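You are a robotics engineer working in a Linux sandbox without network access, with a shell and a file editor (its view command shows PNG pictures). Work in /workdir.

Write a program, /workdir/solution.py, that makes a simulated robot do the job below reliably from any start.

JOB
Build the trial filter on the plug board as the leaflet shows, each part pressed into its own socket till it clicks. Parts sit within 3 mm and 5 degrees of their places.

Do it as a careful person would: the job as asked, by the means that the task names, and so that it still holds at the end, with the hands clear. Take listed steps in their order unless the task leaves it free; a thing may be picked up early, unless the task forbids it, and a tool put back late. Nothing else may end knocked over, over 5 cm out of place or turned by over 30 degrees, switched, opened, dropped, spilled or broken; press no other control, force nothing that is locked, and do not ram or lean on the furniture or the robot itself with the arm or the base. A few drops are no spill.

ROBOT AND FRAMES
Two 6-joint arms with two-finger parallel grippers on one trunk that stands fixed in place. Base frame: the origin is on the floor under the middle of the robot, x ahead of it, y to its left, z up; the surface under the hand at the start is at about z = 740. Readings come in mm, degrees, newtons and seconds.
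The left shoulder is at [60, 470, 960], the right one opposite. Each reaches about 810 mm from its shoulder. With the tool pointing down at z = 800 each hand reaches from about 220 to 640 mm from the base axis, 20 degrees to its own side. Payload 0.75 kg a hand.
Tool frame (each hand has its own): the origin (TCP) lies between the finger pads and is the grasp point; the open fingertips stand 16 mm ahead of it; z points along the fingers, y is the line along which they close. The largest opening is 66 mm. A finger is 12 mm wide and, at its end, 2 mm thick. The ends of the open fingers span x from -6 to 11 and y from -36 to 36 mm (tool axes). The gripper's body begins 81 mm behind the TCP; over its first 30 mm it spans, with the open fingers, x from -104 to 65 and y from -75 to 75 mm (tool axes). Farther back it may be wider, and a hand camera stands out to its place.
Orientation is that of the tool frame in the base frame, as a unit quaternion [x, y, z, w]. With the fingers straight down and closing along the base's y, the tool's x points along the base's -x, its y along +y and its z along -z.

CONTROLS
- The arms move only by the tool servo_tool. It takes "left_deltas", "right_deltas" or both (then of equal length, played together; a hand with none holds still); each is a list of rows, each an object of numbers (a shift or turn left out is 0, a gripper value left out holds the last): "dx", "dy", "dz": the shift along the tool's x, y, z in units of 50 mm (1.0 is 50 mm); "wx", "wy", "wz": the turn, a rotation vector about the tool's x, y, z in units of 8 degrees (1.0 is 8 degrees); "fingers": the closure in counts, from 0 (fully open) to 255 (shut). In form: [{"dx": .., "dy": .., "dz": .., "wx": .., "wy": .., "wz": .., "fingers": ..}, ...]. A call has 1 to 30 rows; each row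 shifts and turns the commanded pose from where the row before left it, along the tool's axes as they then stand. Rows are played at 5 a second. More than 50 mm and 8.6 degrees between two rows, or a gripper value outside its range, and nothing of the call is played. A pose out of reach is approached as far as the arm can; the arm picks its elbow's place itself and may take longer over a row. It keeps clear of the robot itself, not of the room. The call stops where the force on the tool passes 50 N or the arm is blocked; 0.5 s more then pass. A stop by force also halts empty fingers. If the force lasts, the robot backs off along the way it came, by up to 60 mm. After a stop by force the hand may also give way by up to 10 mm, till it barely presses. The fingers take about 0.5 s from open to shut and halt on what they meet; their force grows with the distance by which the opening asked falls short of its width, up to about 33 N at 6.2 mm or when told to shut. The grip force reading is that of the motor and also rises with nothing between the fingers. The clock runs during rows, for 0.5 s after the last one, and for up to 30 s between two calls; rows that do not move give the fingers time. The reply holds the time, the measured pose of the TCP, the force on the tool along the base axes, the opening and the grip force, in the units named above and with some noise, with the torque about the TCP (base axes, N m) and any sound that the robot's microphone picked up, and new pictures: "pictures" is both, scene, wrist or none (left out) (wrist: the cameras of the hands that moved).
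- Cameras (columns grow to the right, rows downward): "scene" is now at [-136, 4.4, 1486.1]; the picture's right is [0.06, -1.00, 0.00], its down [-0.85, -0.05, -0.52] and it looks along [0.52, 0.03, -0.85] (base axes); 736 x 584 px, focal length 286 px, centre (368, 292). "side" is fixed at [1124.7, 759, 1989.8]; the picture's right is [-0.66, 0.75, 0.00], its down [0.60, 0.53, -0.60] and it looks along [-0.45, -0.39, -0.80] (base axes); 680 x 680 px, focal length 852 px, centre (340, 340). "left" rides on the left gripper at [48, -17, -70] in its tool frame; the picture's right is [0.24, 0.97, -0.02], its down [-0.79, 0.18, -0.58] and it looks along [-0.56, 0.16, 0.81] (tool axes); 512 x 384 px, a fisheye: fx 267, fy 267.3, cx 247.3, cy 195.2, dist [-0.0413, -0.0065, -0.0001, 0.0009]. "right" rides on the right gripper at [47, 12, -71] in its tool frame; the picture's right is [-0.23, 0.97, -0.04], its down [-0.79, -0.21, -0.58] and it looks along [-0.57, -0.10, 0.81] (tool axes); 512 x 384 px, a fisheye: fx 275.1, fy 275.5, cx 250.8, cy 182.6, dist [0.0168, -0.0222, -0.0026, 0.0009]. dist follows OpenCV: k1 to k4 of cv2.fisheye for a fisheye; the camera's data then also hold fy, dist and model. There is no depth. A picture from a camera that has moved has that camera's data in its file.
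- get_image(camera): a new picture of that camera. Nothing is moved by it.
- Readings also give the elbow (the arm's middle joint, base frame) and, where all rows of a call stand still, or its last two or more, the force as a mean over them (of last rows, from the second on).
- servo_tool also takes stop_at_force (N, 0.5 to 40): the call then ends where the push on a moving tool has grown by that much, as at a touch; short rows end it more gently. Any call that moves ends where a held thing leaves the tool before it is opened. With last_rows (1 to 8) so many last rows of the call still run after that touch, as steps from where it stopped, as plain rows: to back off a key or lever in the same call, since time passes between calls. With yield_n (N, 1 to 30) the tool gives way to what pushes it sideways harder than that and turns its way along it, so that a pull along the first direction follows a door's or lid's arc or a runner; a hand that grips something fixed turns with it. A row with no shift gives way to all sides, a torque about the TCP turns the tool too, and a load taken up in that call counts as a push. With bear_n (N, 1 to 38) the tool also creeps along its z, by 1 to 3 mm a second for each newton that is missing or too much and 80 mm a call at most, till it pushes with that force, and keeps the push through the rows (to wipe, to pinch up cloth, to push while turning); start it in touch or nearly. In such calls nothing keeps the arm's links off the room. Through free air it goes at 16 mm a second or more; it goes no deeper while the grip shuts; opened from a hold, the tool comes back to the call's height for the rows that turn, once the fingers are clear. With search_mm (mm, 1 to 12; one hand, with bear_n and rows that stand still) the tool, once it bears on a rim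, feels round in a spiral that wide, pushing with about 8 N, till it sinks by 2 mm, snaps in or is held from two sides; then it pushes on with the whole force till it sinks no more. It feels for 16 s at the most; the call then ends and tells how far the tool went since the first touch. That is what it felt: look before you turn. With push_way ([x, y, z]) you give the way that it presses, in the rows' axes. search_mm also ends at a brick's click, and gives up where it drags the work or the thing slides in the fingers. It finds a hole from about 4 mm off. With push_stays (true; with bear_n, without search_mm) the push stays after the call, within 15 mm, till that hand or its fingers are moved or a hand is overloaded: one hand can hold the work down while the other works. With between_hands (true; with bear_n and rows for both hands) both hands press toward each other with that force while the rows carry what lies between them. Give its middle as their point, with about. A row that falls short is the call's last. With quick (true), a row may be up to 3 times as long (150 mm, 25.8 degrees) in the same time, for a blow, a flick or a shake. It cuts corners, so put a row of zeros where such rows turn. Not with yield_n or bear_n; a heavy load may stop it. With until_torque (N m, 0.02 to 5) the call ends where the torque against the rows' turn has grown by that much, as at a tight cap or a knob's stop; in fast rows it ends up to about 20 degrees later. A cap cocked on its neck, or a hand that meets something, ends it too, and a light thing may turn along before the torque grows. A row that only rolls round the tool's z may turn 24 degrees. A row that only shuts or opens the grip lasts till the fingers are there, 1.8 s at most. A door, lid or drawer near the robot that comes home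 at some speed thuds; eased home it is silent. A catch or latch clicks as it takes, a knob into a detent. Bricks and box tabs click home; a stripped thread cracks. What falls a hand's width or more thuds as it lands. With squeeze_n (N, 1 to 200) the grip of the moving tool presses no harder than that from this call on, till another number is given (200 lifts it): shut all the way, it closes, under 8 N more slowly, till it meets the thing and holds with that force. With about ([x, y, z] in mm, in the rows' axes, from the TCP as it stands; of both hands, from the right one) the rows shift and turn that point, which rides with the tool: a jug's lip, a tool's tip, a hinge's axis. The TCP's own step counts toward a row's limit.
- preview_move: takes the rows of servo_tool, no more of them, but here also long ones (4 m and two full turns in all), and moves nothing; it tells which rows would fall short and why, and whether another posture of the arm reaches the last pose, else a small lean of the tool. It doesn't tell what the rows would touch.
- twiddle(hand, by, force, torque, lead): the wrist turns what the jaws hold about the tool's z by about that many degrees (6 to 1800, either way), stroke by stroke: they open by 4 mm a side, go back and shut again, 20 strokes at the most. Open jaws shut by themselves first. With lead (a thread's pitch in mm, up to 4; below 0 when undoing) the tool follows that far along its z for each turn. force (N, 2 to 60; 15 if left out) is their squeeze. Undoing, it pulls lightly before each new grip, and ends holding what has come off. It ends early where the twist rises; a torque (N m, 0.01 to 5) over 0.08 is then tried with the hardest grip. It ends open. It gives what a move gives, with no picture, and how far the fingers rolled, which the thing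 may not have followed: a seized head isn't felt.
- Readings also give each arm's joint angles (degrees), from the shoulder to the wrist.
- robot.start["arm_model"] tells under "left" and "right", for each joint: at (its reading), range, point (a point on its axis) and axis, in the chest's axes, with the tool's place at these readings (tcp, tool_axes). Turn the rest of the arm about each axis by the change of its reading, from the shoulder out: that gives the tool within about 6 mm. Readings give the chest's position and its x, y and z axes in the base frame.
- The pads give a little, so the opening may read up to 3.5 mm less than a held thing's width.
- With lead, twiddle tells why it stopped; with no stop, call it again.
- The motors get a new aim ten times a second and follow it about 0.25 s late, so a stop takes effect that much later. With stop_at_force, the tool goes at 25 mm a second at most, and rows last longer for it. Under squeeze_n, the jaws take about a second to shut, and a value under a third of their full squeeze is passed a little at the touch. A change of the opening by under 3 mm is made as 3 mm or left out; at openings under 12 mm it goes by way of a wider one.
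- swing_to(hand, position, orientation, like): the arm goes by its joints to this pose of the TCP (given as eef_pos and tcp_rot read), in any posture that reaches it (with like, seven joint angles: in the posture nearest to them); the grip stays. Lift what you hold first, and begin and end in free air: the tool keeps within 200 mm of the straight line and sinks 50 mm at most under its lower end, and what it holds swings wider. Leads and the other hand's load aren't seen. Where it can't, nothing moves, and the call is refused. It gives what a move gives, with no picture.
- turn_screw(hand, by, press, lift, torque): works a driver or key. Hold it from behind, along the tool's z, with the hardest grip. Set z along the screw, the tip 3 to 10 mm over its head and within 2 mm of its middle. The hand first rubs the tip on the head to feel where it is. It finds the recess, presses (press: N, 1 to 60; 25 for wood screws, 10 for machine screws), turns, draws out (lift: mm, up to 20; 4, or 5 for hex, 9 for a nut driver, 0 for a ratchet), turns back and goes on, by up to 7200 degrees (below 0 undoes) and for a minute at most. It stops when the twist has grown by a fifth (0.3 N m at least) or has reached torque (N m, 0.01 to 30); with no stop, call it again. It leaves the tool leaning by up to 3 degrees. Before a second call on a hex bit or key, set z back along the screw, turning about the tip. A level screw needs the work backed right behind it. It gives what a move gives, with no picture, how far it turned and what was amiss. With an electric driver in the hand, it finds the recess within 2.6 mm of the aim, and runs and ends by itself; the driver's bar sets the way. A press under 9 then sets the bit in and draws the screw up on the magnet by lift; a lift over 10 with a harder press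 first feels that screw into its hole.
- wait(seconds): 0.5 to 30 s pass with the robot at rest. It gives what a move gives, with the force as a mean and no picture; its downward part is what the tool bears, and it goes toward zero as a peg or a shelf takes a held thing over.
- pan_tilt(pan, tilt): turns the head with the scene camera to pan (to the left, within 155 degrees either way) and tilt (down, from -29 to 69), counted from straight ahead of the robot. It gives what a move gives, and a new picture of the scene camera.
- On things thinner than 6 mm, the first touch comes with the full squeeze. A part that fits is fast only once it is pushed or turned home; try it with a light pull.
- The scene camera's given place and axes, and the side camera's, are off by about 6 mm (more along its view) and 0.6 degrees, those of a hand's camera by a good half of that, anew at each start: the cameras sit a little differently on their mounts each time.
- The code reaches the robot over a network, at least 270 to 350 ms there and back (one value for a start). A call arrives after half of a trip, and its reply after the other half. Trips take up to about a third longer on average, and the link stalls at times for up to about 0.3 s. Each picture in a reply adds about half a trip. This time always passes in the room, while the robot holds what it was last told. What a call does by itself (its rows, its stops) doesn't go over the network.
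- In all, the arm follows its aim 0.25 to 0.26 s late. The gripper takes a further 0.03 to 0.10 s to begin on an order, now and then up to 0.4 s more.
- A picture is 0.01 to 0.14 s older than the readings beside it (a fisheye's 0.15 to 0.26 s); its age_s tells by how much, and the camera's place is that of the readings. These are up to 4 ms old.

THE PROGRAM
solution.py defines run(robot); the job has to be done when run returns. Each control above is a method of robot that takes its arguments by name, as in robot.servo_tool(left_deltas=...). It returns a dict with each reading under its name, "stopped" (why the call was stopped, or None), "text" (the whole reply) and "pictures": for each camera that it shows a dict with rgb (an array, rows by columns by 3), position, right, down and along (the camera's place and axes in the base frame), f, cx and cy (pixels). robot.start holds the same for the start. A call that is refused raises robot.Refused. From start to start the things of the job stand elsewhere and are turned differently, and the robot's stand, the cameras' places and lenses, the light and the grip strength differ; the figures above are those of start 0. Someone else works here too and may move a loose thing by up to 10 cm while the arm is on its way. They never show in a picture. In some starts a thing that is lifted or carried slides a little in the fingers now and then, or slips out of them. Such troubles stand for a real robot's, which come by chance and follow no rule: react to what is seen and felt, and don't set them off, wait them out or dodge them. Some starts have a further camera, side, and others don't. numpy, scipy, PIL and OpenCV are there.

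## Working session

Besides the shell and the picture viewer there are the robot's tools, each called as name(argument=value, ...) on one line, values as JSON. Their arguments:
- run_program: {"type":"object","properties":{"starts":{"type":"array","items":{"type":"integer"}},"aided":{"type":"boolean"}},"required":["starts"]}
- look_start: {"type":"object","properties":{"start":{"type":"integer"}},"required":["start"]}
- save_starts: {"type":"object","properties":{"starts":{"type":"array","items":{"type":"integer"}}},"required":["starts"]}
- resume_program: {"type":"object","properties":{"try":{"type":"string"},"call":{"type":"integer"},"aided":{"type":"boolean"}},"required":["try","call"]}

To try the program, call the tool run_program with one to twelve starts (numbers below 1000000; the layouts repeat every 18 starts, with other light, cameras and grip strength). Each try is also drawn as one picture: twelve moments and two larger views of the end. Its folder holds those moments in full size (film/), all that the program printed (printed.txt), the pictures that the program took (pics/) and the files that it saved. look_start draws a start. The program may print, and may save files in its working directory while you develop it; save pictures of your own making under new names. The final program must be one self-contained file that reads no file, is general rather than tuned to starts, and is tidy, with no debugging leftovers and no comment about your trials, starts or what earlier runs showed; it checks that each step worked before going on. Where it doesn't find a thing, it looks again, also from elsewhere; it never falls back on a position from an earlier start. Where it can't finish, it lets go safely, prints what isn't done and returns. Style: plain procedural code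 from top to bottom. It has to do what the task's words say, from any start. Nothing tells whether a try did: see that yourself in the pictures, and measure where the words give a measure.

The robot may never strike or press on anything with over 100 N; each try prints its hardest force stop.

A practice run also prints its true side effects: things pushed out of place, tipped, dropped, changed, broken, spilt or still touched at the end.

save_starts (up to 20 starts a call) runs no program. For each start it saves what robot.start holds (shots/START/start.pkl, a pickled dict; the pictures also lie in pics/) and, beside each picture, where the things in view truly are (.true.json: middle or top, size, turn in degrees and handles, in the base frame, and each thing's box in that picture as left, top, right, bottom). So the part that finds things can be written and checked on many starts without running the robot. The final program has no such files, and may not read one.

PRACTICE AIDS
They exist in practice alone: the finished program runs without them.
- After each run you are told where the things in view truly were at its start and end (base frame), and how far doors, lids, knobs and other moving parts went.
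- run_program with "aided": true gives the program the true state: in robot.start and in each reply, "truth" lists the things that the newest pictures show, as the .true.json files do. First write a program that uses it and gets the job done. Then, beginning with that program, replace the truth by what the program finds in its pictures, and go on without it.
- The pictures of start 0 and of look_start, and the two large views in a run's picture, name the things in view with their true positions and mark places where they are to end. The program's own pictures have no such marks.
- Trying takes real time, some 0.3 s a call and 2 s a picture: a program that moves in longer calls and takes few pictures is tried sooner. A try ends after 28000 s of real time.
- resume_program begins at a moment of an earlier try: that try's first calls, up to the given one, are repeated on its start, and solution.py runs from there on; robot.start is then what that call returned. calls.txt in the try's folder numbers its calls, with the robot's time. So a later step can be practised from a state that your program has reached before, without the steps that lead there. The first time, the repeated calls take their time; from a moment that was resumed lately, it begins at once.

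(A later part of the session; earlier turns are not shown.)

```bash
cd /workdir && cat src/e_see.py; cat dev/t17.py
```

```text
# ---------------------------------------------------------------- fitting a part's outline to pictures

ROUNDING = 1.2
RIM, CREASE, PIN, COMPONENT = range(4)
LYING = np.array([X, Z, -Y]).T
ON_END = np.array([Z, X, Y]).T
# The tones of each plug and its component, against the grey of the board's pads.
COLOURS = {
    "fuse": ((0, -0.04, 0.08), (0.05, -0.15, -0.15)),
    "resistor": ((0.28, 0.11, -0.03), (0.15, -0.28, -0.35)),
    "ferrite": ((-0.03, -0.01, -0.15), (-0.05, -0.03, -1.0)),
    "large choke": ((-0.03, -0.03, -1.18), (-0.1, -0.4, -0.75)),
    "small choke": ((0.32, 0.6, -0.44), (0.1, -0.75, -0.45)),
    "varistor": ((1.03, -0.13, -0.68), None),
    "film capacitor": ((0.07, -0.86, -0.21), None),
    "4.7 nF capacitor": ((-0.75, 0, -0.56), (-0.5, 0.25, -0.35)),
    "1 nF capacitor": ((0.4, -0.52, -0.35), None),
    "line link": ((0.36, -0.39, -0.68), None),
    "neutral link": ((-0.5, 0.48, -0.57), None),
    "earth link": ((-0.81, -0.57, -0.61), None),
}


def plug_edges(height):
    """Points along the axes of a plug's rounded edges, their ways, and the normals of the faces beside them."""
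    half = np.array([WIDTH, THICKNESS, height]) / 2 - ROUNDING
    rows = []
    for way, a, b in ((X, Y, Z), (Y, Z, X), (Z, X, Y)):
        length = half @ way - 1.8
        rows += [(half * (i * a + j * b) + along * way + height / 2 * Z, way, i * a, j * b)
                 for i in (-1, 1) for j in (-1, 1) for along in np.linspace(-length, length, int(length / 2.4) + 1)]
    return np.array(rows).transpose(1, 0, 2)


EDGES = {height: plug_edges(height) for height in (18, 28)}
PIN_POINTS = np.array([(x, 0, z) for x in (-PIN_OFFSET, PIN_OFFSET) for z in (-4, -8, -12)])
LABEL = block(np.arange(-10, 11, 2.5), (THICKNESS / 2,), (2.8, 7.5, 9, 10.5, 15.2)).reshape(-1, 5, 3)


def behind(eye, points, solid, margin=0.0):
    """Which points the box round a solid hides from the eye."""
    with np.errstate(divide="ignore", invalid="ignore"):
        low, high = ((corner - eye) / (points - eye) for corner in (solid.min(0) - margin, solid.max(0) + margin))
    return np.maximum(np.minimum(low, high).max(-1), 0) < np.minimum(np.maximum(low, high).min(-1), 1)


def outline(kind, eye):
    """The edges of a part that an eye sees: points, outward ways and what they belong to."""
    height, component = SHAPES[kind]
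    points, ways, first, second = EDGES[height]
    sight = unit(eye - points)
    facing = np.sort([np.sum(sight * first, 1), np.sum(sight * second, 1)], 0)
    normals = unit(np.cross(ways, sight))
    normals *= np.where(np.sum(normals * (first + second), 1) < 0, -1, 1)[:, None]
    groups = np.where(facing[0] > 0, CREASE, RIM)
    points = points + ROUNDING * np.where(groups[:, None] == RIM, normals, unit(first + second))
    keep = (facing[1] > 0) & ((facing[0] <= 0) | (facing[0] > 0.22))
    if component is not None:
        keep &= ~behind(eye, points, component) & ~(behind(points - 60 * sight, points, component) & (groups == RIM))
    pieces = [(points[keep], normals[keep], groups[keep])]
    across = unit(np.cross(Z, eye - PIN_POINTS))
    extras = [(PIN_POINTS + 1.6 * way, way, PIN) for way in (across, -across)]
    if component is not None:
        ahead = unit(component.mean(0) - eye)
        side = unit(np.cross(ahead, X + 0.013 * Y))
        flat = (component @ np.array([side, np.cross(ahead, side)]).T).astype(np.float32)
        ring = component[cv2.convexHull(flat, returnPoints=False).ravel()]
        sides = np.roll(ring, -1, 0) - ring
        lengths = np.linalg.norm(np.cross(sides, ahead), axis=1)
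        marks = np.interp((np.arange(16) + 0.5) / 16, np.r_[0, np.cumsum(lengths)] / lengths.sum(), np.arange(len(ring) + 1))
        index = marks.astype(int)
        extras.append((ring[index] + (marks % 1)[:, None] * sides[index], unit(np.cross(sides[index], ahead)), COMPONENT))
    for points, normals, group in extras:
        keep = ~behind(eye, points, plug(kind), 1.0)
        pieces.append((points[keep], normals[keep], np.full(keep.sum(), group)))
    return [np.concatenate(values) for values in zip(*pieces)]


def tones_of(rgb):
    """Colours as redness, blueness and brightness, in which a change of light is only a shift."""
    mix = np.array([[1, -1, 0], [0, -1, 1], [1 / 3, 1 / 3, 1 / 3]], np.float32)
    return np.log(cv2.GaussianBlur(rgb.astype(np.float32), (0, 0), 0.5) + 12) @ mix.T


def contrast(a, b):
    square = (a - b) ** 2 @ np.array([1, 1, 0.7], np.float32)
    return square / (square + 0.16 ** 2)


def likeness(tones, colour, leeway=1.0):
    """How well these tones can be lit or shaded faces of one colour."""
    slack = leeway * (0.1 + 0.2 * np.linalg.norm(colour[..., :2], axis=-1))
    return np.exp(-0.5 * ((tones - colour) ** 2 @ np.array([1, 1, 0.05], np.float32)) / slack ** 2)


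def colour_costs(tones, usual):
    """How unlike a usual colour these tones are; cameras differ most in how strong they show it."""
    usual = np.array(usual)
    scatter = np.diag([0.07, 0.07, 0.17]) ** 2 + np.outer(usual, usual) * 0.2 ** 2
    scatter[:2, :2] += np.eye(2) * (0.16 * np.linalg.norm(usual[:2])) ** 2
    return np.sum((tones - usual) @ np.linalg.inv(scatter) * (tones - usual), -1)


def edge_scores(picture, kind, frame, shifts):
    """How well a part fits a picture, from 0 to 1, at this pose with each of these shifts."""
    view = inverse(picture["pose"]) @ frame
    eye = inverse(view)[:3, 3]
    points, normals, groups = outline(kind, eye)
    depth = max(1.5, np.linalg.norm(eye) / 160)
    places = project(picture, apply(inverse(picture["pose"]), frame[:3, 3] + np.r_[[np.zeros(3)], shifts]))
    moves = (places[1:] - places[0])[:, None]
    pixels = project(picture, apply(view, [points - depth * normals, points + depth * normals]))[:, None] + moves
    inside, outside = sample(picture["tones"], pixels) - picture["grey"]
    rim, pin, top = groups == RIM, groups == PIN, groups == COMPONENT
    colour = np.median(inside[:, rim], 1, keepdims=True)
    plug_tone, top_tone = COLOURS[kind]
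    fits = contrast(inside, outside)
    fits[:, groups <= CREASE] *= likeness(inside[:, groups <= CREASE], colour)
    fits[:, rim] *= 1 - 0.5 * likeness(outside[:, rim], colour)
    fits[:, top] *= 0.2 + 0.8 * likeness(inside[:, top], np.array(top_tone or plug_tone), 1.4)
    beyond = sample(picture["tones"], project(picture, apply(view, points[pin] - (3.2 + depth) * normals[pin])) + moves)
    beyond = beyond - picture["grey"]
    fits[:, pin] = np.minimum(fits[:, pin], contrast(inside[:, pin], beyond))
    fits[:, pin] *= 1 - 0.7 * contrast(0.6 * beyond, 0.6 * outside[:, pin])
    seen = sample(picture["clear"], pixels[1]) * np.array([1, 0.3, 1, 1])[groups]
    scores = np.sum(fits * seen, 1) / np.maximum(seen.sum(1), 0.5 * len(points))
    if abs(unit(eye)[1]) > 0.4:
        label = sample(picture["tones"], project(picture, apply(view, LABEL * (1, np.sign(eye[1]), 1))) + moves)
        lettering = np.abs(label[:, :, 1:-1, 2] - label[:, :, (0, -1), 2].mean(2, keepdims=True)).mean(2)
        scores *= 0.7 + 0.3 * np.minimum(np.median(lettering, 1) / 0.06, 1)
    else:
        scores *= 0.9
    return scores - 0.08 * np.log1p(colour_costs(colour[:, 0] + 0.1 * Z, plug_tone) / 6)


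def centred(kind, axes, place):
    """The pose of a part with the middle of its plug at this place."""
    return pose(axes, place) @ pose(place=-SHAPES[kind][0] / 2 * Z)


def middle_of(kind, frame):
    return apply(frame, SHAPES[kind][0] / 2 * Z)


def best_pose(pictures, kind, frames, shifts):
    """The best of these poses with any of these shifts, after its score."""
    scores = np.mean([[edge_scores(p, kind, frame, shifts) for frame in frames] for p in pictures], 0)
    i, j = np.unravel_index(scores.argmax(), scores.shape)
    return scores[i, j], shifted(frames[i], shifts[j])


def score_of(pictures, kind, frame):
    return best_pose(pictures, kind, [frame], np.zeros((1, 3)))[0]


def plug_colour(pictures, kind, frame):
    """The colour of the plug's face that is turned most to each camera, clear of its label."""
    half = np.array([WIDTH, THICKNESS, SHAPES[kind][0]]) / 2
    grid = block(*[(-1, -0.5, 0, 0.5, 1)] * 3)
    colours = []
    for picture in pictures:
        view = inverse(picture["pose"]) @ frame
        sight = unit(inverse(view)[:3, 3] - half * Z) * (0.7, 1, 0.7)
        axis = np.abs(sight).argmax()
        rim = grid[(grid[:, axis] == np.sign(sight[axis])) & (np.sum(np.abs(grid) == 1, 1) > 1)]
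        pixels = project(picture, apply(view, rim * (half - 2.6 * (np.arange(3) != axis)) + half * Z))
        colours.append(np.median(sample(picture["tones"], pixels), 0) - picture["grey"])
    return np.median(colours, 0)


def match_edges(picture, kind, frame, reach):
    """Finds the plug's edges within reach (mm) of where this pose has them."""
    view = inverse(picture["pose"]) @ frame
    points, normals, groups = outline(kind, inverse(view)[:3, 3])
    pixels = project(picture, apply(view, points))
    across = project(picture, apply(view, points + normals)) - pixels
    scale = np.linalg.norm(across, axis=1).mean()
    across = unit(across)
    steps = np.arange(-int(2 * reach * scale) - 5, int(2 * reach * scale) + 6) / 2
    lines = pixels[:, None] + steps[:, None] * across[:, None]
    sideways = (across[:, ::-1] * (1, -1))[:, None] * 0.8 * scale
    tones = sum(sample(picture["tones"], lines + k * sideways) for k in (-1, 0, 1)) / 3 - picture["grey"]
    strength = np.sqrt((tones[:, 5:-1] - tones[:, 1:-5]) ** 2 @ (1, 1, 0.5))
    like = likeness(tones, plug_colour([picture], kind, frame))
    trust = np.where(groups[:, None] == RIM, like[:, :-6] * (1 - 0.6 * like[:, 6:]), 1)
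    trust = trust * np.exp(-0.5 * (steps[3:-3] / steps[-4]) ** 2)
    ridge = strength >= ndimage.maximum_filter1d(strength, 3, axis=1)
    index = np.argmax(ridge * np.sqrt(strength) * trust, 1)
    shift, peak, _ = peaks(strength * (np.abs(np.arange(strength.shape[1]) - index[:, None]) < 2), steps[3:-3])
    found = pixels + shift[:, None] * across
    keep = (peak > 0.05) & (np.abs(shift) < steps[-4] - 0.3) & (sample(picture["clear"], found) > 0.9)
    return points[keep], found[keep], (across * np.array([1, 0.5, 0.4, 0.4])[groups, None])[keep]


def refine(pictures, kind, frame, weight, prior=None):
    """The pose near this one whose edges fit the pictures best; weight tells how firm the prior is."""
    prior = frame if prior is None else prior
    views = [inverse(picture["pose"]) for picture in pictures]
    for reach, spread in ((3, 1.5), (2, 0.9), (1.2, 0.7)):
        matches = [match_edges(picture, kind, frame, reach) for picture in pictures]

        def misses(trial):
            return np.concatenate([np.sum((project(picture, apply(view @ trial, points)) - found) * across, 1)
                                   for picture, view, (points, found, across) in zip(pictures, views, matches)])

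        frame, _ = fit_pose(misses, frame, prior, weight, spread, rounds=3)
    return frame


# ---------------------------------------------------------------- finding the things on the bench

BENCH_BOX = (-580.0, 580.0, -216.0, 330.0)
RACK_SIZE = np.array([110.0, 280.0, 23.0])
LEAFLET_WIDTH = 420.0
FAINT, SURE = 0.25, 0.55


def within(box, points, margin=0.0):
    x, y = points[..., 0], points[..., 1]
    return (x > box[0] - margin) & (x < box[1] + margin) & (y > box[2] - margin) & (y < box[3] + margin)


def tones_at(picture, points):
    pixels = project(picture, apply(inverse(picture["pose"]), points))
    return sample(picture["tones"], pixels[sample(picture["clear"], pixels) > 0.9])


def develop(job, picture):
    """Gives a picture its tones, its clear pixels and the tone that the board's grey has in its light."""
    picture["tones"], picture["clear"] = tones_of(picture["rgb"]), clear_view(picture)
    bench = level_grid(BENCH_BOX, 10, TABLE)
    mat = tones_at(picture, bench[~within((-240, 240, -150, 999), bench) & within(BENCH_BOX, bench, -12)])
    pads = tones_at(picture, np.concatenate([apply(seat, block((-8, 0, 8), (-11, 11), (0,))) for seat in SEATS]))
    picture["pads"] = np.median(pads, 0) if len(pads) > 30 else None
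    picture["mat"] = np.median(mat[mat[:, 0] < np.percentile(mat[:, 0], 15) + 0.1], 0) if len(mat) > 30 else job.mat + 5.3 * Z
    picture["grey"] = (picture["mat"] - job.mat).astype(np.float32)


def view_quality(picture, points):
    """How closely and how steeply a picture shows these points; 0 where it doesn't."""
    local = apply(inverse(picture["pose"]), points)
    rise = np.maximum(picture["pose"][2, 3] - points[..., 2], 0)
    return sample(picture["clear"], project(picture, local)) * 300 * rise / np.sum(local ** 2, -1)


def best_views(pictures, place, count):
    ring = place + block((-20, 0, 20), (-20, 0, 20), (0,))
    quality = np.array([np.mean(view_quality(picture, ring) ** 0.25) for picture in pictures])
    return [pictures[i] for i in np.argsort(-quality)[:count] if quality[i] > max(0.5, 0.8 * quality.max())]


def bench_map(pictures, grid):
    """The tones of a level grid, each point from the pictures that show it best; and where it is seen."""
    total, weights = np.zeros(grid.shape), np.full(grid.shape[:2] + (1,), 1e-12)
    for picture in pictures:
        weight = view_quality(picture, grid)[..., None] ** 5
        total += weight * (sample(picture["tones"], project(picture, apply(inverse(picture["pose"]), grid))) - picture["grey"])
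        weights += weight
    return (total / weights).astype(np.float32), weights[..., 0] > 0.2 ** 5


def find_oblong(pale, grid, half, allowed, angles, open_back=False):
    """The pose of the pale oblong of this size with mat round it."""
    step = grid[0, 1, 0] - grid[0, 0, 0]
    reach = step * int((np.hypot(*half) + 15) / step)
    patch = level_grid((-reach, reach + 1, -reach, reach + 1), step)
    best = (-np.inf, None)
    for angle in angles:
        local = (patch @ turn(Z, angle))[..., :2]
        out = np.max(np.abs(local) - half, -1)
        wanted = np.clip(-out / step, -1, 1) * np.where(out < -14, 0.2, out < 14) * (local[..., 1] < (16 - half[1] if open_back else np.inf))
        score = np.where(allowed, cv2.filter2D(pale - 0.5, -1, wanted.astype(np.float32)), -np.inf)
        if score.max() > best[0]:
            best = (score.max(), pose(turn(Z, angle), grid.reshape(-1, 3)[score.argmax()] * (1, 1, 0) + TABLE * Z))
    return best[1]


def find_furniture(job, pictures):
    """Finds the two racks and the foot of the leaflet."""
    def pale(grid):
        tones, seen = bench_map(pictures, grid)
        greyness = 1 - tones[..., :2] @ job.mat[:2] / (job.mat[:2] @ job.mat[:2])
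        return (np.clip(2 * greyness - 0.5, 0, 1) * (tones[..., 2] > -0.6) * seen).astype(np.float32)

    grid = level_grid(BENCH_BOX, 2.0, TABLE + RACK_SIZE[2])
    image = pale(grid) * ~within(BOARD_BOX, grid, 6)
    job.racks = [find_oblong(image, grid, RACK_SIZE[:2] / 2, (side * grid[..., 0] > 275) & (grid[..., 1] < 150),
                             np.arange(-40, 40.1, 1)) for side in (-1, 1)]
    grid = level_grid(BENCH_BOX, 3.0, TABLE)
    image = pale(grid) * ~within(BOARD_BOX, grid, 12)
    job.leaflet = find_oblong(image, grid, np.array([LEAFLET_WIDTH / 2, 25]), within((-150, 150, 125, 320), grid),
                              np.arange(-30, 30.1, 1), open_back=True) @ pose(place=-25 * Y)


def on_rack(job, points, margin=0.0):
    box = np.repeat(RACK_SIZE[:2] / 2, 2) * (-1, 1, -1, 1)
    return np.any([within(box, apply(inverse(rack), points), margin) for rack in job.racks], 0)


def ground(job, place, margin=0.0):
    """The height of what lies under a place."""
    if within(BOARD_BOX, place, margin):
        return 0.0
    return TABLE + RACK_SIZE[2] * on_rack(job, place, margin)


def blots(job, pictures, kinds):
    """For each kind, the places where its colour stands out from the mat, the racks or the board."""
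    found = {kind: [] for kind in kinds}
    for height in (TABLE + 15, 14):
        grid = level_grid(np.add(BENCH_BOX, (0, 0, -14, 0)), 2.0, height)
        tones, seen = bench_map(pictures, grid)
        if height < 0:
            oddness = (tones - job.mat) ** 2 @ (1, 1, 0.12)
            seen &= ~within(BOARD_BOX, grid, 4) & ~on_rack(job, grid, 4)
            seen &= ~within((-LEAFLET_WIDTH / 2, LEAFLET_WIDTH / 2, 6, 400), apply(inverse(job.leaflet), grid), 12)
        else:
            oddness = (tones + 0.05 * Z) ** 2 @ (1, 1, 0.3)
            seen &= within(BOARD_BOX, grid, 3) | on_rack(job, grid, 3)
        for kind in kinds:
            match = np.exp(-colour_costs(tones, COLOURS[kind][0]) / 14)
            image = cv2.GaussianBlur(seen * match * oddness / (oddness + 0.04), (0, 0), 3.5)
            tops = (image == ndimage.maximum_filter(image, 15)) & (image > 0.08)
            found[kind] += zip(image[tops], grid[tops])
    return {kind: [place for _, place in sorted(items, key=lambda item: -item[0])] for kind, items in found.items()}


def stances(job, kind, place):
    """The ways in which a part can rest at a place, the likeliest first: lists of poses."""
    def spun(axes, height, sweep=360):
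        return [centred(kind, turn(Z, angle) @ axes, (*place[:2], height)) for angle in range(0, sweep, 10)]

    floor, half = ground(job, place), SHAPES[kind][0] / 2
    ways = [spun(LYING, floor + THICKNESS / 2), spun(ON_END, floor + WIDTH / 2)]
    if floor > TABLE:
        ways.insert(0, spun(np.eye(3), floor + half, 180))
    if SHAPES[kind][1] is None:
        ways.append(spun(turn(X, 180), floor + half, 180))
    return ways


def sighting(job, pictures, kind, place):
    """The pose near a place in which a part of this kind fits the pictures best, after its score."""
    views = best_views(pictures, place, 3)
    shifts = level_grid((-15.75, 16, -15.75, 16), 2.25).reshape(-1, 3)
    best = (0, None)
    for frames in stances(job, kind, place):
        if not views or best[0] > SURE:
            break
        frame = best_pose(views[:2], kind, frames, shifts)[1]
        frame = refine(views, kind, frame, doubt((4, 4, 1.5), (3, 3, 8)))
        best = max(best, (score_of(views, kind, frame), frame), key=lambda item: item[0])
    return best


def sightings(job, pictures, kinds, taken=()):
    """Finds a part for each of these kinds, away from places that are taken: (score, kind, pose)."""
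    def free(place, others):
        return all(np.linalg.norm((place - other)[:2]) > 19 for other in others)

    found = []
    for kind, places in blots(job, pictures, set(kinds)).items():
        sure = []
        for place in [place for place in places if free(place, taken)][:kinds.count(kind) + 6]:
            if len(sure) < kinds.count(kind) and free(place, sure):
                score, frame = sighting(job, pictures, kind, place)
                found.append((score, kind, frame))
                sure += [middle_of(kind, frame)] if score > SURE else []
    kept, wanted, taken = [], list(kinds), list(taken)
    for score, kind, frame in sorted(found, key=lambda item: -item[0]):
        if score > FAINT and kind in wanted and free(middle_of(kind, frame), taken):
            kept.append((score, kind, frame))
            wanted.remove(kind)
            taken.append(middle_of(kind, frame))
    return kept
from base import *
from scipy.optimize import linear_sum_assignment
GT=pickle.load(open('dev/gt.pkl','rb'))
def drawpart(im,f,kind,P,col=(255,0,0)):
    for s in [plug(kind),*PINS]+([SHAPES[kind][1]] if SHAPES[kind][1] is not None else []):
        cv2.polylines(im,[np.round(cv2.convexHull(f(apply(P,s)).astype(np.float32))*8).astype(np.int32)],True,col,1,cv2.LINE_AA,3)
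def load(k):
    S=snaps(k)[:30]; job=SimpleNamespace(mat=np.array([-.35,-.2,-.55]))
    for p in S: develop(job,p)
    job.mat=np.median([p['mat']-p['pads'] for p in S if p['pads'] is not None],0)
    for p in S: p['grey']=(p['mat']-job.mat).astype(np.float32)
    return job,S
def untone(t): return np.clip(np.exp(t@np.linalg.inv(np.array([[1,-1,0],[0,-1,1],[1/3,1/3,1/3]])).T+5.3)-12,0,255).astype(np.uint8)
if __name__=='__main__':
  ims=[]
  for s in map(int,sys.argv[2:]):
    t=time.time(); job,S=load((int(sys.argv[1]),s)); find_furniture(job,S); t1=time.time(); F=sightings(job,S,[k for _,k,*_ in SOCKETS]); t2=time.time()
    print(s,f'{t1-t:.1f}s {t2-t1:.1f}s found',len(F),np.sort([f[0] for f in F])[[0,1,2,3,10,-1]],job.leaflet[:2,3])
    for k,P,tt in GT.get(s,[]):
        d=[(np.linalg.norm((f[2]-P)[:2,3]),np.degrees(np.arccos(min(1,f[2][:3,2]@P[:3,2]))),f[0]) for f in F if f[1]==k]; d=min(d) if d else (99,99,0)
        if d[0]>3 or d[1]>8: print('   off',k,np.array(d),P[:2,3],tt['tilt'])
    G=level_grid((-590,590,-235,330),1.25,-8)[::-1]; im=np.ascontiguousarray(untone(bench_map(S,G)[0])); f=lambda P:np.c_[P[:,0]+590,G[0,0,1]-P[:,1]]/1.25
    for sc,k,P in F: drawpart(im,f,k,P,(255,0,0) if sc>.5 else (0,0,255))
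    for r in job.racks: cv2.polylines(im,[cv2.convexHull(f(apply(r,block((-55,55),(-140,140),(0,)))).astype(np.int32))],True,(255,255,0))
    cv2.polylines(im,[f(apply(job.leaflet,[(-210,0,0),(210,0,0)])).astype(np.int32)],False,(255,0,255),1)
    ims.append(label(im,s))
  show(ims,2)
```

```bash
cd /workdir && sed -i 's/np.sign(eye\[1\]), 1))) + moves)/np.sign(eye[1]), 1))) + moves[:, None])/' src/e_see.py && python3 dev/t17.py 10 0 1 2 4 5 28; cat dev/base.py dev/wrap.py dev/x0.py dev/x1.py dev/e7.py dev/e9.py dev/gt.py
```

```text
0 2.3s 8.7s found 17 [0.36 0.55 0.56 0.56 0.71 0.77] [ 40.13 176.02]
   off large choke [99 99  0] [435.81  48.73] 90
   off large choke [99 99  0] [-360.08  175.34] 90
   off line link [99 99  0] [-407.98 -207.55] 90
   off small choke [3.11 3.9  0.59] [-324.78   17.91] 0
   off varistor [575.71 151.21   0.36] [ 68.42 118.13] 90
1 2.2s 15.8s found 18 [0.25 0.41 0.51 0.52 0.64 0.72] [-13.44 215.  ]
   off fuse [ 19.18 177.04   0.41] [462.85  25.46] 90
   off large choke [99 99  0] [-238.25  144.21] 90
   off large choke [99 99  0] [261.55 224.4 ] 90
2 2.2s 10.8s found 19 [0.27 0.49 0.52 0.57 0.65 0.78] [-16.82 212.1 ]
   off large choke [206.4   82.11   0.27] [ 291.8  -179.11] 90
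   off large choke [931.19  22.29   0.27] [-418.22  -33.53] 90
4 2.2s 13.5s found 18 [0.3  0.49 0.51 0.56 0.69 0.76] [ 25.56 209.  ]
   off film capacitor [666.86  84.84   0.6 ] [-173.07 -184.94] 90
   off large choke [ 62.56 139.24   0.3 ] [ 205.85 -187.9 ] 90
   off large choke [482.4  142.22   0.3 ] [-258.24  -27.38] 98
5 2.2s 8.3s found 18 [0.47 0.56 0.58 0.59 0.71 0.77] [ 28.62 161.64]
   off large choke [99 99  0] [443.31 227.02] 90
   off large choke [99 99  0] [-300.29  205.68] 90
28 2.2s 14.1s found 18 [0.37 0.42 0.45 0.53 0.68 0.7 ] [ -7.91 203.31]
   off large choke [99 99  0] [ 351.   -222.88] 97
   off large choke [99 99  0] [-481.23 -100.86] 90
   off neutral link [ 2.06 11.07  0.42] [265.55   3.56] 90
import sys,glob,json,pickle,os,time
sys.path.insert(0,'/workdir')
os.chdir('/workdir')
for _f in sorted(glob.glob('/workdir/src/*.py')): exec(compile(open(_f).read(),_f,'exec'))
from mont import mont
from dump import things
np.set_printoptions(precision=2,suppress=True,linewidth=160)
def loadpic(f):
    p=json.load(open(f[:-4]+'.json')); p['rgb']=cv2.imread(f)[:,:,::-1].copy(); return p
def loadstart(s): return pickle.load(open(f'/workdir/shots/{s}/start.pkl','rb'))
def big(im,k): return cv2.resize(np.ascontiguousarray(im),None,fx=k,fy=k,interpolation=cv2.INTER_CUBIC)
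def rundir(k): return sorted(glob.glob(f'/workdir/runs/{k[0]:03d}_start{k[1]}' if isinstance(k,tuple) else f'/workdir/runs/{k:03d}_*'))[0]
def loadlog(k,notes=False):
    d=rundir(k); f=open(d+'/log.pkl','rb'); L=[]
    files={c:sorted(glob.glob(f'{d}/pics/*_{c}.png'),key=lambda n:int(n.split('/')[-1].split('_')[0])) for c in ('left','right','scene','side')}
    while True:
        try: e=pickle.load(f)
        except Exception: break
        if e[1]=='note':
            if notes: L.append(e)
            continue
        for c,p in e[3]['pictures'].items():
            p['file']=files[c].pop(0) if files[c] else None; p['call']=e[0]
        L.append(e)
    return L
def withrgb(p):
    p=dict(p); p['rgb']=cv2.imread(p['file'])[:,:,::-1].copy(); return p
def say(*a): print(*a)
def note(*a,**k): pass
def plot(curves,title='',w=600,h=150):
    im=np.full((h,w,3),255,np.uint8); lo=min(np.min(c) for c in curves); hi=max(np.max(c) for c in curves)+1e-9
    for c,col in zip(curves,[(200,0,0),(0,0,220),(0,150,0),(0,0,0),(200,0,200),(0,160,200)]):
        P=np.c_[np.linspace(5,w-5,len(c)),h-5-(np.array(c)-lo)/(hi-lo)*(h-20)].astype(np.int32)
        cv2.polylines(im,[P],False,col,1,cv2.LINE_AA)
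        for p in P: cv2.circle(im,tuple(p.tolist()),2,col,-1)
    cv2.putText(im,f'{title} {lo:.2f}..{hi:.2f}',(3,11),0,.4,(0,0,0),1); cv2.rectangle(im,(0,0),(w-1,h-1),(0,0,0)); return im
def show(ims,cols,out='m.png'): mont([np.ascontiguousarray(np.clip(i if i.ndim==3 else np.dstack([i]*3),0,255).astype(np.uint8)[:,:,::-1]) for i in ims],cols,out)
def label(im,t,at=(3,12),col=(255,255,0)):
    im=np.ascontiguousarray(im); cv2.putText(im,str(t),at,0,.42,col,1,cv2.LINE_AA); return im

def snaps(k,rgb=True):
    out=[];last={}
    for e in loadlog(k,notes=True):
        if e[1]!='note': last.update(e[3]['pictures'])
        elif e[2]=='snap':
            p=last[e[3]['hand']]; p=withrgb(p) if rgb else dict(p); p.update(e[3]); out.append(p)
    return out
def notes(k,tag): return [dict(e[3],call=e[0]) for e in loadlog(k,notes=True) if e[1]=='note' and e[2]==tag]
def gam(im,g=.6): return (255*(np.clip(im,0,255)/255.)**g).astype(np.uint8)

# ======== DEV HARNESS
import pickle as _pk, time as _tm, traceback as _tb
class _Log:
    def __init__(s,robot):
        s._r=robot; s.start=robot.start; s.Refused=robot.Refused; s.n=0; s.f=open('log.pkl','wb'); s.t=0; s.np=0
        s._put('start',{},robot.start)
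    def _put(s,name,kw,r):
        r2=dict(r); r2['pictures']={k:{a:b for a,b in p.items() if a!='rgb'} for k,p in r.get('pictures',{}).items()}
        for p in r.get('pictures',{}).values(): p['call']=s.n; s.np+=1
        s.t=r.get('time',s.t)
        _pk.dump((s.n,name,kw,r2,_tm.time()),s.f); s.f.flush()
    def __getattr__(s,name):
        def call(**kw):
            r=getattr(s._r,name)(**kw); s.n+=1; s._put(name,kw,r); return r
        return call
_L=None
def note(tag,**kw):
    _pk.dump((_L.n,'note',tag,kw,_tm.time()),_L.f)
def say(*a):
    with np.printoptions(precision=1,suppress=True,linewidth=200):
        open('say.txt','a').write(f'[{_L.n} {_L.t:.0f}s] '+' '.join(f'{x:.2f}' if isinstance(x,float) else str(x) for x in a)+'\n')
_run=run
def run(robot):
    global _L
    _L=_Log(robot); t=_tm.time()
    try: _run(_L)
    except Exception: print(_tb.format_exc()[-900:])
    print(f'calls {_L.n} pics {_L.np} real {_tm.time()-t:.0f}s cpu {_tm.process_time():.0f}s')
PARK=np.radians([-10,-10,100,0,90,0])
def aimed(arm,eye,target,spin):
    z=unit(np.array(target,float)-eye); x=unit(np.cross(turn(Z,spin)@Y,z)); return pose(np.array([x,np.cross(z,x),z]).T,eye)@inverse(arm.mount)
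def okq(arm,T):
    q=np.degrees(joints_for(arm,T)); return stretch(arm,inverse(arm.base)@T)<592 and 15<q[4]<120 and abs(q[5])<168 and abs(q[3])<150 and q[1]<67
def setup(robot):
    job=SimpleNamespace(robot=robot,arms=[new_arm(robot.start,h) for h in HANDS])
    for a in job.arms: pin_aim(job,a); follow(job,a,[PARK])
    B,sc=find_board(robot.get_image(camera='scene')['pictures']['scene'],770)
    for a in job.arms:
        a.base=a.stated_base=inverse(B); s=a.side
        follow(job,a,[joints_for(a,aimed(a,np.array([s*200,-130,330]),[s*170,-30,0],0))])
        for eye,tg,spin in (((200,-130,300),(150,-40,0),0),((260,-60,240),(120,-40,0),-60),((100,-60,260),(180,-40,0),-110),((140,-170,200),(130,-50,0),-20),
                 ((300,-150,220),(130,-30,0),50),((150,-100,300),(170,-30,0),70),((300,-40,230),(140,-50,0),130),((200,-30,260),(160,-80,0),185)):
            T=aimed(a,np.array(eye)*[s,1,1],np.array(tg)*[s,1,1],spin*s); say(np.degrees(joints_for(a,T)),T[:3,3],okq(a,T))
            if okq(a,T): snap(job,a,follow(job,a,[joints_for(a,T)],rest=2,pictures='wrist')); say('err',np.degrees(a.joints-a.goal)*10)
        say(np.degrees(a.zero),a.mount[:3,3],np.sqrt(np.diag(a.unsure))*np.r_[1,1,1,[57]*9,1,1,1,57,57,57]*10,a.drag.T*10)
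        follow(job,a,[PARK])
    return job
import pickle
KP=np.array([190,240,410,63,140,16])*1000
def grasp(alpha,side,cam,zc,depth):
    a=np.radians(alpha); z=-(np.cos(a)*Z+side*np.sin(a)*Y); x=cam*(side*np.cos(a)*Y-np.sin(a)*Z)
    return pose(np.array([x,np.cross(z,x),z]).T,zc*Z+(depth-16)*z-x)
def push(job,a,tool,point,forces,rows=3,**kw):
    q=joints_for(a,tool); J=joint_levers(a,q,apply(tool,point))[:3]; aims=[]
    for F in forces:
        aims.append(q+lead(a,q,np.zeros(6))+J.T@F/KP)
    aims=list(np.concatenate([np.linspace(p,r,rows+1)[1:] for p,r in zip([a.aim]+aims,aims)]))
    r=play(job,a,aims+aims[-1:]*2,**kw); a.ways=np.zeros(6)
    say('  push',forces[-1],'miss',miss_of(a,tool,point),'rot',np.degrees(offset(tool_at(a),tool)[3:]),'F',a.base[:3,:3]@r[a.name+'_mean force'],extra(r)); note('push',hand=a.name,aim=a.aim,q=a.joints)
    return r
def go(job,a,T,**kw):
    say('go',a.name,np.degrees(joints_for(a,T)),okq(a,T)); return follow(job,a,[joints_for(a,T)],**kw)
def lin(job,a,T,stride=25,**kw): return follow(job,a,line_to(a,T),stride=stride,**kw)
def grip(job,a,gap,**kw):
    r=play(job,a,[a.aim],gap=gap,**kw); say('grip',a.gap,r[a.name+'_grasp_force'],r['text'][-80:] if r['stopped'] else ''); return r
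def back(T,d): return T@pose(place=-d*Z)
def pick(job,a,T,away=None):
    snap(job,a,go(job,a,back(T,60),gap=46,rest=2,pictures='wrist')); lin(job,a,back(T,22)); settle(job,a,back(T,22),[1,1,1.5]); snap(job,a,lin(job,a,T,rest=2,pictures='wrist')); say('at',miss_of(a,T,(0,0,12)))
    grip(job,a,0); say('shut',miss_of(a,T,(0,0,12))); held=tool_at(a); snap(job,a,lin(job,a,shifted(T,70*Z),rest=2,pictures='wrist')); return held

def extra(r): return {k:v for k,v in r.items() if v and not k.startswith(('left_','right_','left joints','right joints','chest','head','pictures','text','time','taken'))}
def polar(a,r,w,z,tilt=0,spin=0):
    sh=apply(a.base,a.shoulder); d=unit((a.base[:3,:3]@turn(Z,a.side*w)@X)*[1,1,0])
    R=np.array([-d,np.cross(-Z,-d),-Z]).T
    return pose(R@turn(Y,-tilt)@turn(Z,spin),sh*[1,1,0]+r*d+z*Z)
def run(robot):
    job=setup(robot); L,R=job.arms
    for a in job.arms:
        for r,w in ((250,-15),(250,20),(300,55),(480,58),(460,35),(460,12),(460,-12)):
            T=polar(a,r,w,215,tilt=5 if r>400 else 0); say(np.degrees(joints_for(a,T)),okq(a,T))
            if okq(a,T): snap(job,a,follow(job,a,[joints_for(a,T)],rest=2,pictures='wrist'))
        follow(job,a,[PARK])
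    robot.get_image(camera='scene')
    note('arms',arms=[{k:v for k,v in vars(a).items() if k!='lens'} for a in job.arms])
    if robot.start['head pan, tilt'][0]!=3.5: return
    for spin in (0,90):
        T=polar(L,480,62,40,spin=spin); say(np.degrees(joints_for(L,T)))
        follow(job,L,[joints_for(L,shifted(T,60*Z)),joints_for(L,T)],gap=34)
        for dist,h in ((180,40),(280,110)):
            d=unit((apply(R.base,R.shoulder)-T[:3,3])*[1,1,0]); d=X
            V=aimed(R,T[:3,3]+dist*d+(h+40)*Z,T[:3,3]-(dist*.15-h)*Z,90); say(okq(R,V),np.degrees(joints_for(R,V)),V[:3,3])
            if stretch(R,inverse(R.base)@V)<590: snap(job,R,follow(job,R,[joints_for(R,shifted(V,[40,0,40])),joints_for(R,V)],rest=2,pictures='wrist'))
def run(robot):
    job=setup(robot); L,R=job.arms; GT=pickle.load(open('/workdir/dev/gt.pkl','rb'))[0]
    for a,i,u,yaw,seat,zc in ((R,10,120,45,7,14),(L,1,0,-45,1,14)):
        P=GT[i][1]; Q=pose(turn(Z,yaw)@np.array([X,Z,-Y]).T,(u,-120,8.5))@pose(place=-zc*Z)
        G=min([grasp(90,1,c,zc,6) for c in (1,-1)],key=lambda G:max(abs(joints_for(a,W@G)[5]) for W in (P,Q)))
        go(job,a,back(P@G,130)); pick(job,a,P@G)
        go(job,a,shifted(Q@G,50*Z)); lin(job,a,shifted(Q@G,-2*Z),free=False); say('laid',miss_of(a,Q@G,(0,0,12))); grip(job,a,44); lin(job,a,shifted(Q@G,70*Z))
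        G=grasp(40,1,1,9,6); go(job,a,shifted(back(Q@G,60),60*Z)); G=inverse(Q)@pick(job,a,Q@G); G[0,3]=0; tip=apply(inverse(G),(0,0,-15)); S=SEATS[seat]@pose(turn(Z,180))
        go(job,a,shifted(S@G,70*Z))
        for off,f in (((0,0),6),((1.5,1.5),6),((-2,-1),6),((1,-2),32)):
            T=shifted(S@G,[*off,17]); lin(job,a,T); settle(job,a,T,[.7,.7,1],point=tip); snap(job,a); say('OFF',off,miss_of(a,S@G,tip))
            if a is R:
                r=play(job,a,[a.aim]*3,bear_n=f,search_mm=4,push_way=(-Z@T[:3,:3]).tolist()); say('search',miss_of(a,S@G,tip),np.degrees(offset(tool_at(a),S@G)[3:]),a.force,extra(r)); snap(job,a)
                if f>10: grip(job,a,42)
                a.aim=a.joints; lin(job,a,shifted(T,25*Z),free=False); say('up',miss_of(a,shifted(T,25*Z),tip)); pin_aim(job,a)
            else:
                T=shifted(S@G,[*off,9]); lin(job,a,T,free=False); say('down',miss_of(a,S@G,tip),a.force)
                for rad in (1,2,3):
                    if miss_of(a,S@G,tip)[2]<12: break
                    follow(job,a,[joints_for(a,shifted(T,rad*turn(Z,w)@X)) for w in range(0,400,30)],stride=1,free=False); say('circle',rad,miss_of(a,S@G,tip),a.force)
                snap(job,a)
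                if f>10:
                    for f in (8,14,20,26,32,38):
                        T=shifted(S@G,miss_of(a,S@G,tip)); push(job,a,T,tip,[-f*Z]); say('     now',miss_of(a,S@G,tip))
                    snap(job,a); push(job,a,shifted(S@G,miss_of(a,S@G,tip)),tip,[0*Z],rows=5); grip(job,a,42)
                lin(job,a,shifted(S@G,42*Z),free=False)
        snap(job,a); follow(job,a,[PARK])
from base import *
def lying(x,y,yaw,z=TABLE+8.5):
    d=turn(Z,yaw)@X; return pose(np.array([d,Z,np.cross(d,Z)]).T,(x,y,z))
def truth(k):
    S=snaps(k)[:30]; A=notes(k,'arms')[0]['arms']; B=between(A[0]['base'],A[1]['base'],.5)
    G=level_grid((-620,620,-300,340),1,-8); acc=np.zeros(G.shape); W=np.zeros(G.shape[:2])+1e-9
    for p in S:
        c=apply(inverse(p['pose']),G); px=project(p,c); d=np.linalg.norm(c,axis=-1)
        w=sample(clear_view(p),px)*((p['pose'][2,3]+8)/d**2*300)**4; v=sample(np.log(p['rgb'].astype(np.float32)+10),px)
        m=(w>.01)&(v[...,1]-v[...,0]>.15); v-=np.median(v[m],0)
        acc+=v*w[...,None]; W+=w
    M=(acc/W[...,None]).astype(np.float32); E=np.sqrt(sum((cv2.Sobel(cv2.GaussianBlur(M,(0,0),1),5,*o)**2).sum(2) for o in ((1,0),(0,1)))); E=np.minimum(E,1)
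    T=[]
    for t in things(k[1]):
        kind=t['name'].replace(' plug','')
        if kind not in SHAPES: continue
        P=lying(*t['centre'][:2],t['yaw'],t['centre'][2]) if t.get('tilt',0)>45 else pose(turn(Z,t['yaw']),t['centre'])
        T.append((kind,P@pose(place=(0,0,15-t['size'][2]/2)),t))
    pts=np.concatenate([apply(P,[(x,8.5,z) for x in(-17,17) for z in (3,9,15)]+[(x,8.5,z) for x in (-14,-5,5,14) for z in (0,SHAPES[kind][0])]) for kind,P,t in T if t.get('tilt',0)>45])
    pts=apply(B,pts); best=(0,)
    sh=np.stack(np.meshgrid(np.arange(-15,15,.5),np.arange(-15,15,.5)),-1).reshape(-1,2)
    for a in np.arange(-2,2,.05):
        sc=sample(E,(pts@turn(Z,a).T)[None,:,:2]+sh[:,None]+(620,300)).mean(1)
        if sc.max()>best[0]: best=(sc.max(),a,sh[sc.argmax()])
    C=pose(turn(Z,best[1]),[*best[2],0])@B; out=[]
    for kind,P,t in T:
        Q=C@P; yaw=np.degrees(np.arctan2(Q[1,0],Q[0,0]))
        out.append((kind,lying(*Q[:2,3],yaw) if t.get('tilt',0)>45 else Q,t))
    print(k,best,len(out)); return out
if __name__=='__main__':
    GT=pickle.load(open('dev/gt.pkl','rb')) if os.path.exists('dev/gt.pkl') else {}
    for s in sys.argv[2:]: GT[int(s)]=truth((int(sys.argv[1]),int(s)))
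    pickle.dump(GT,open('dev/gt.pkl','wb'))
```

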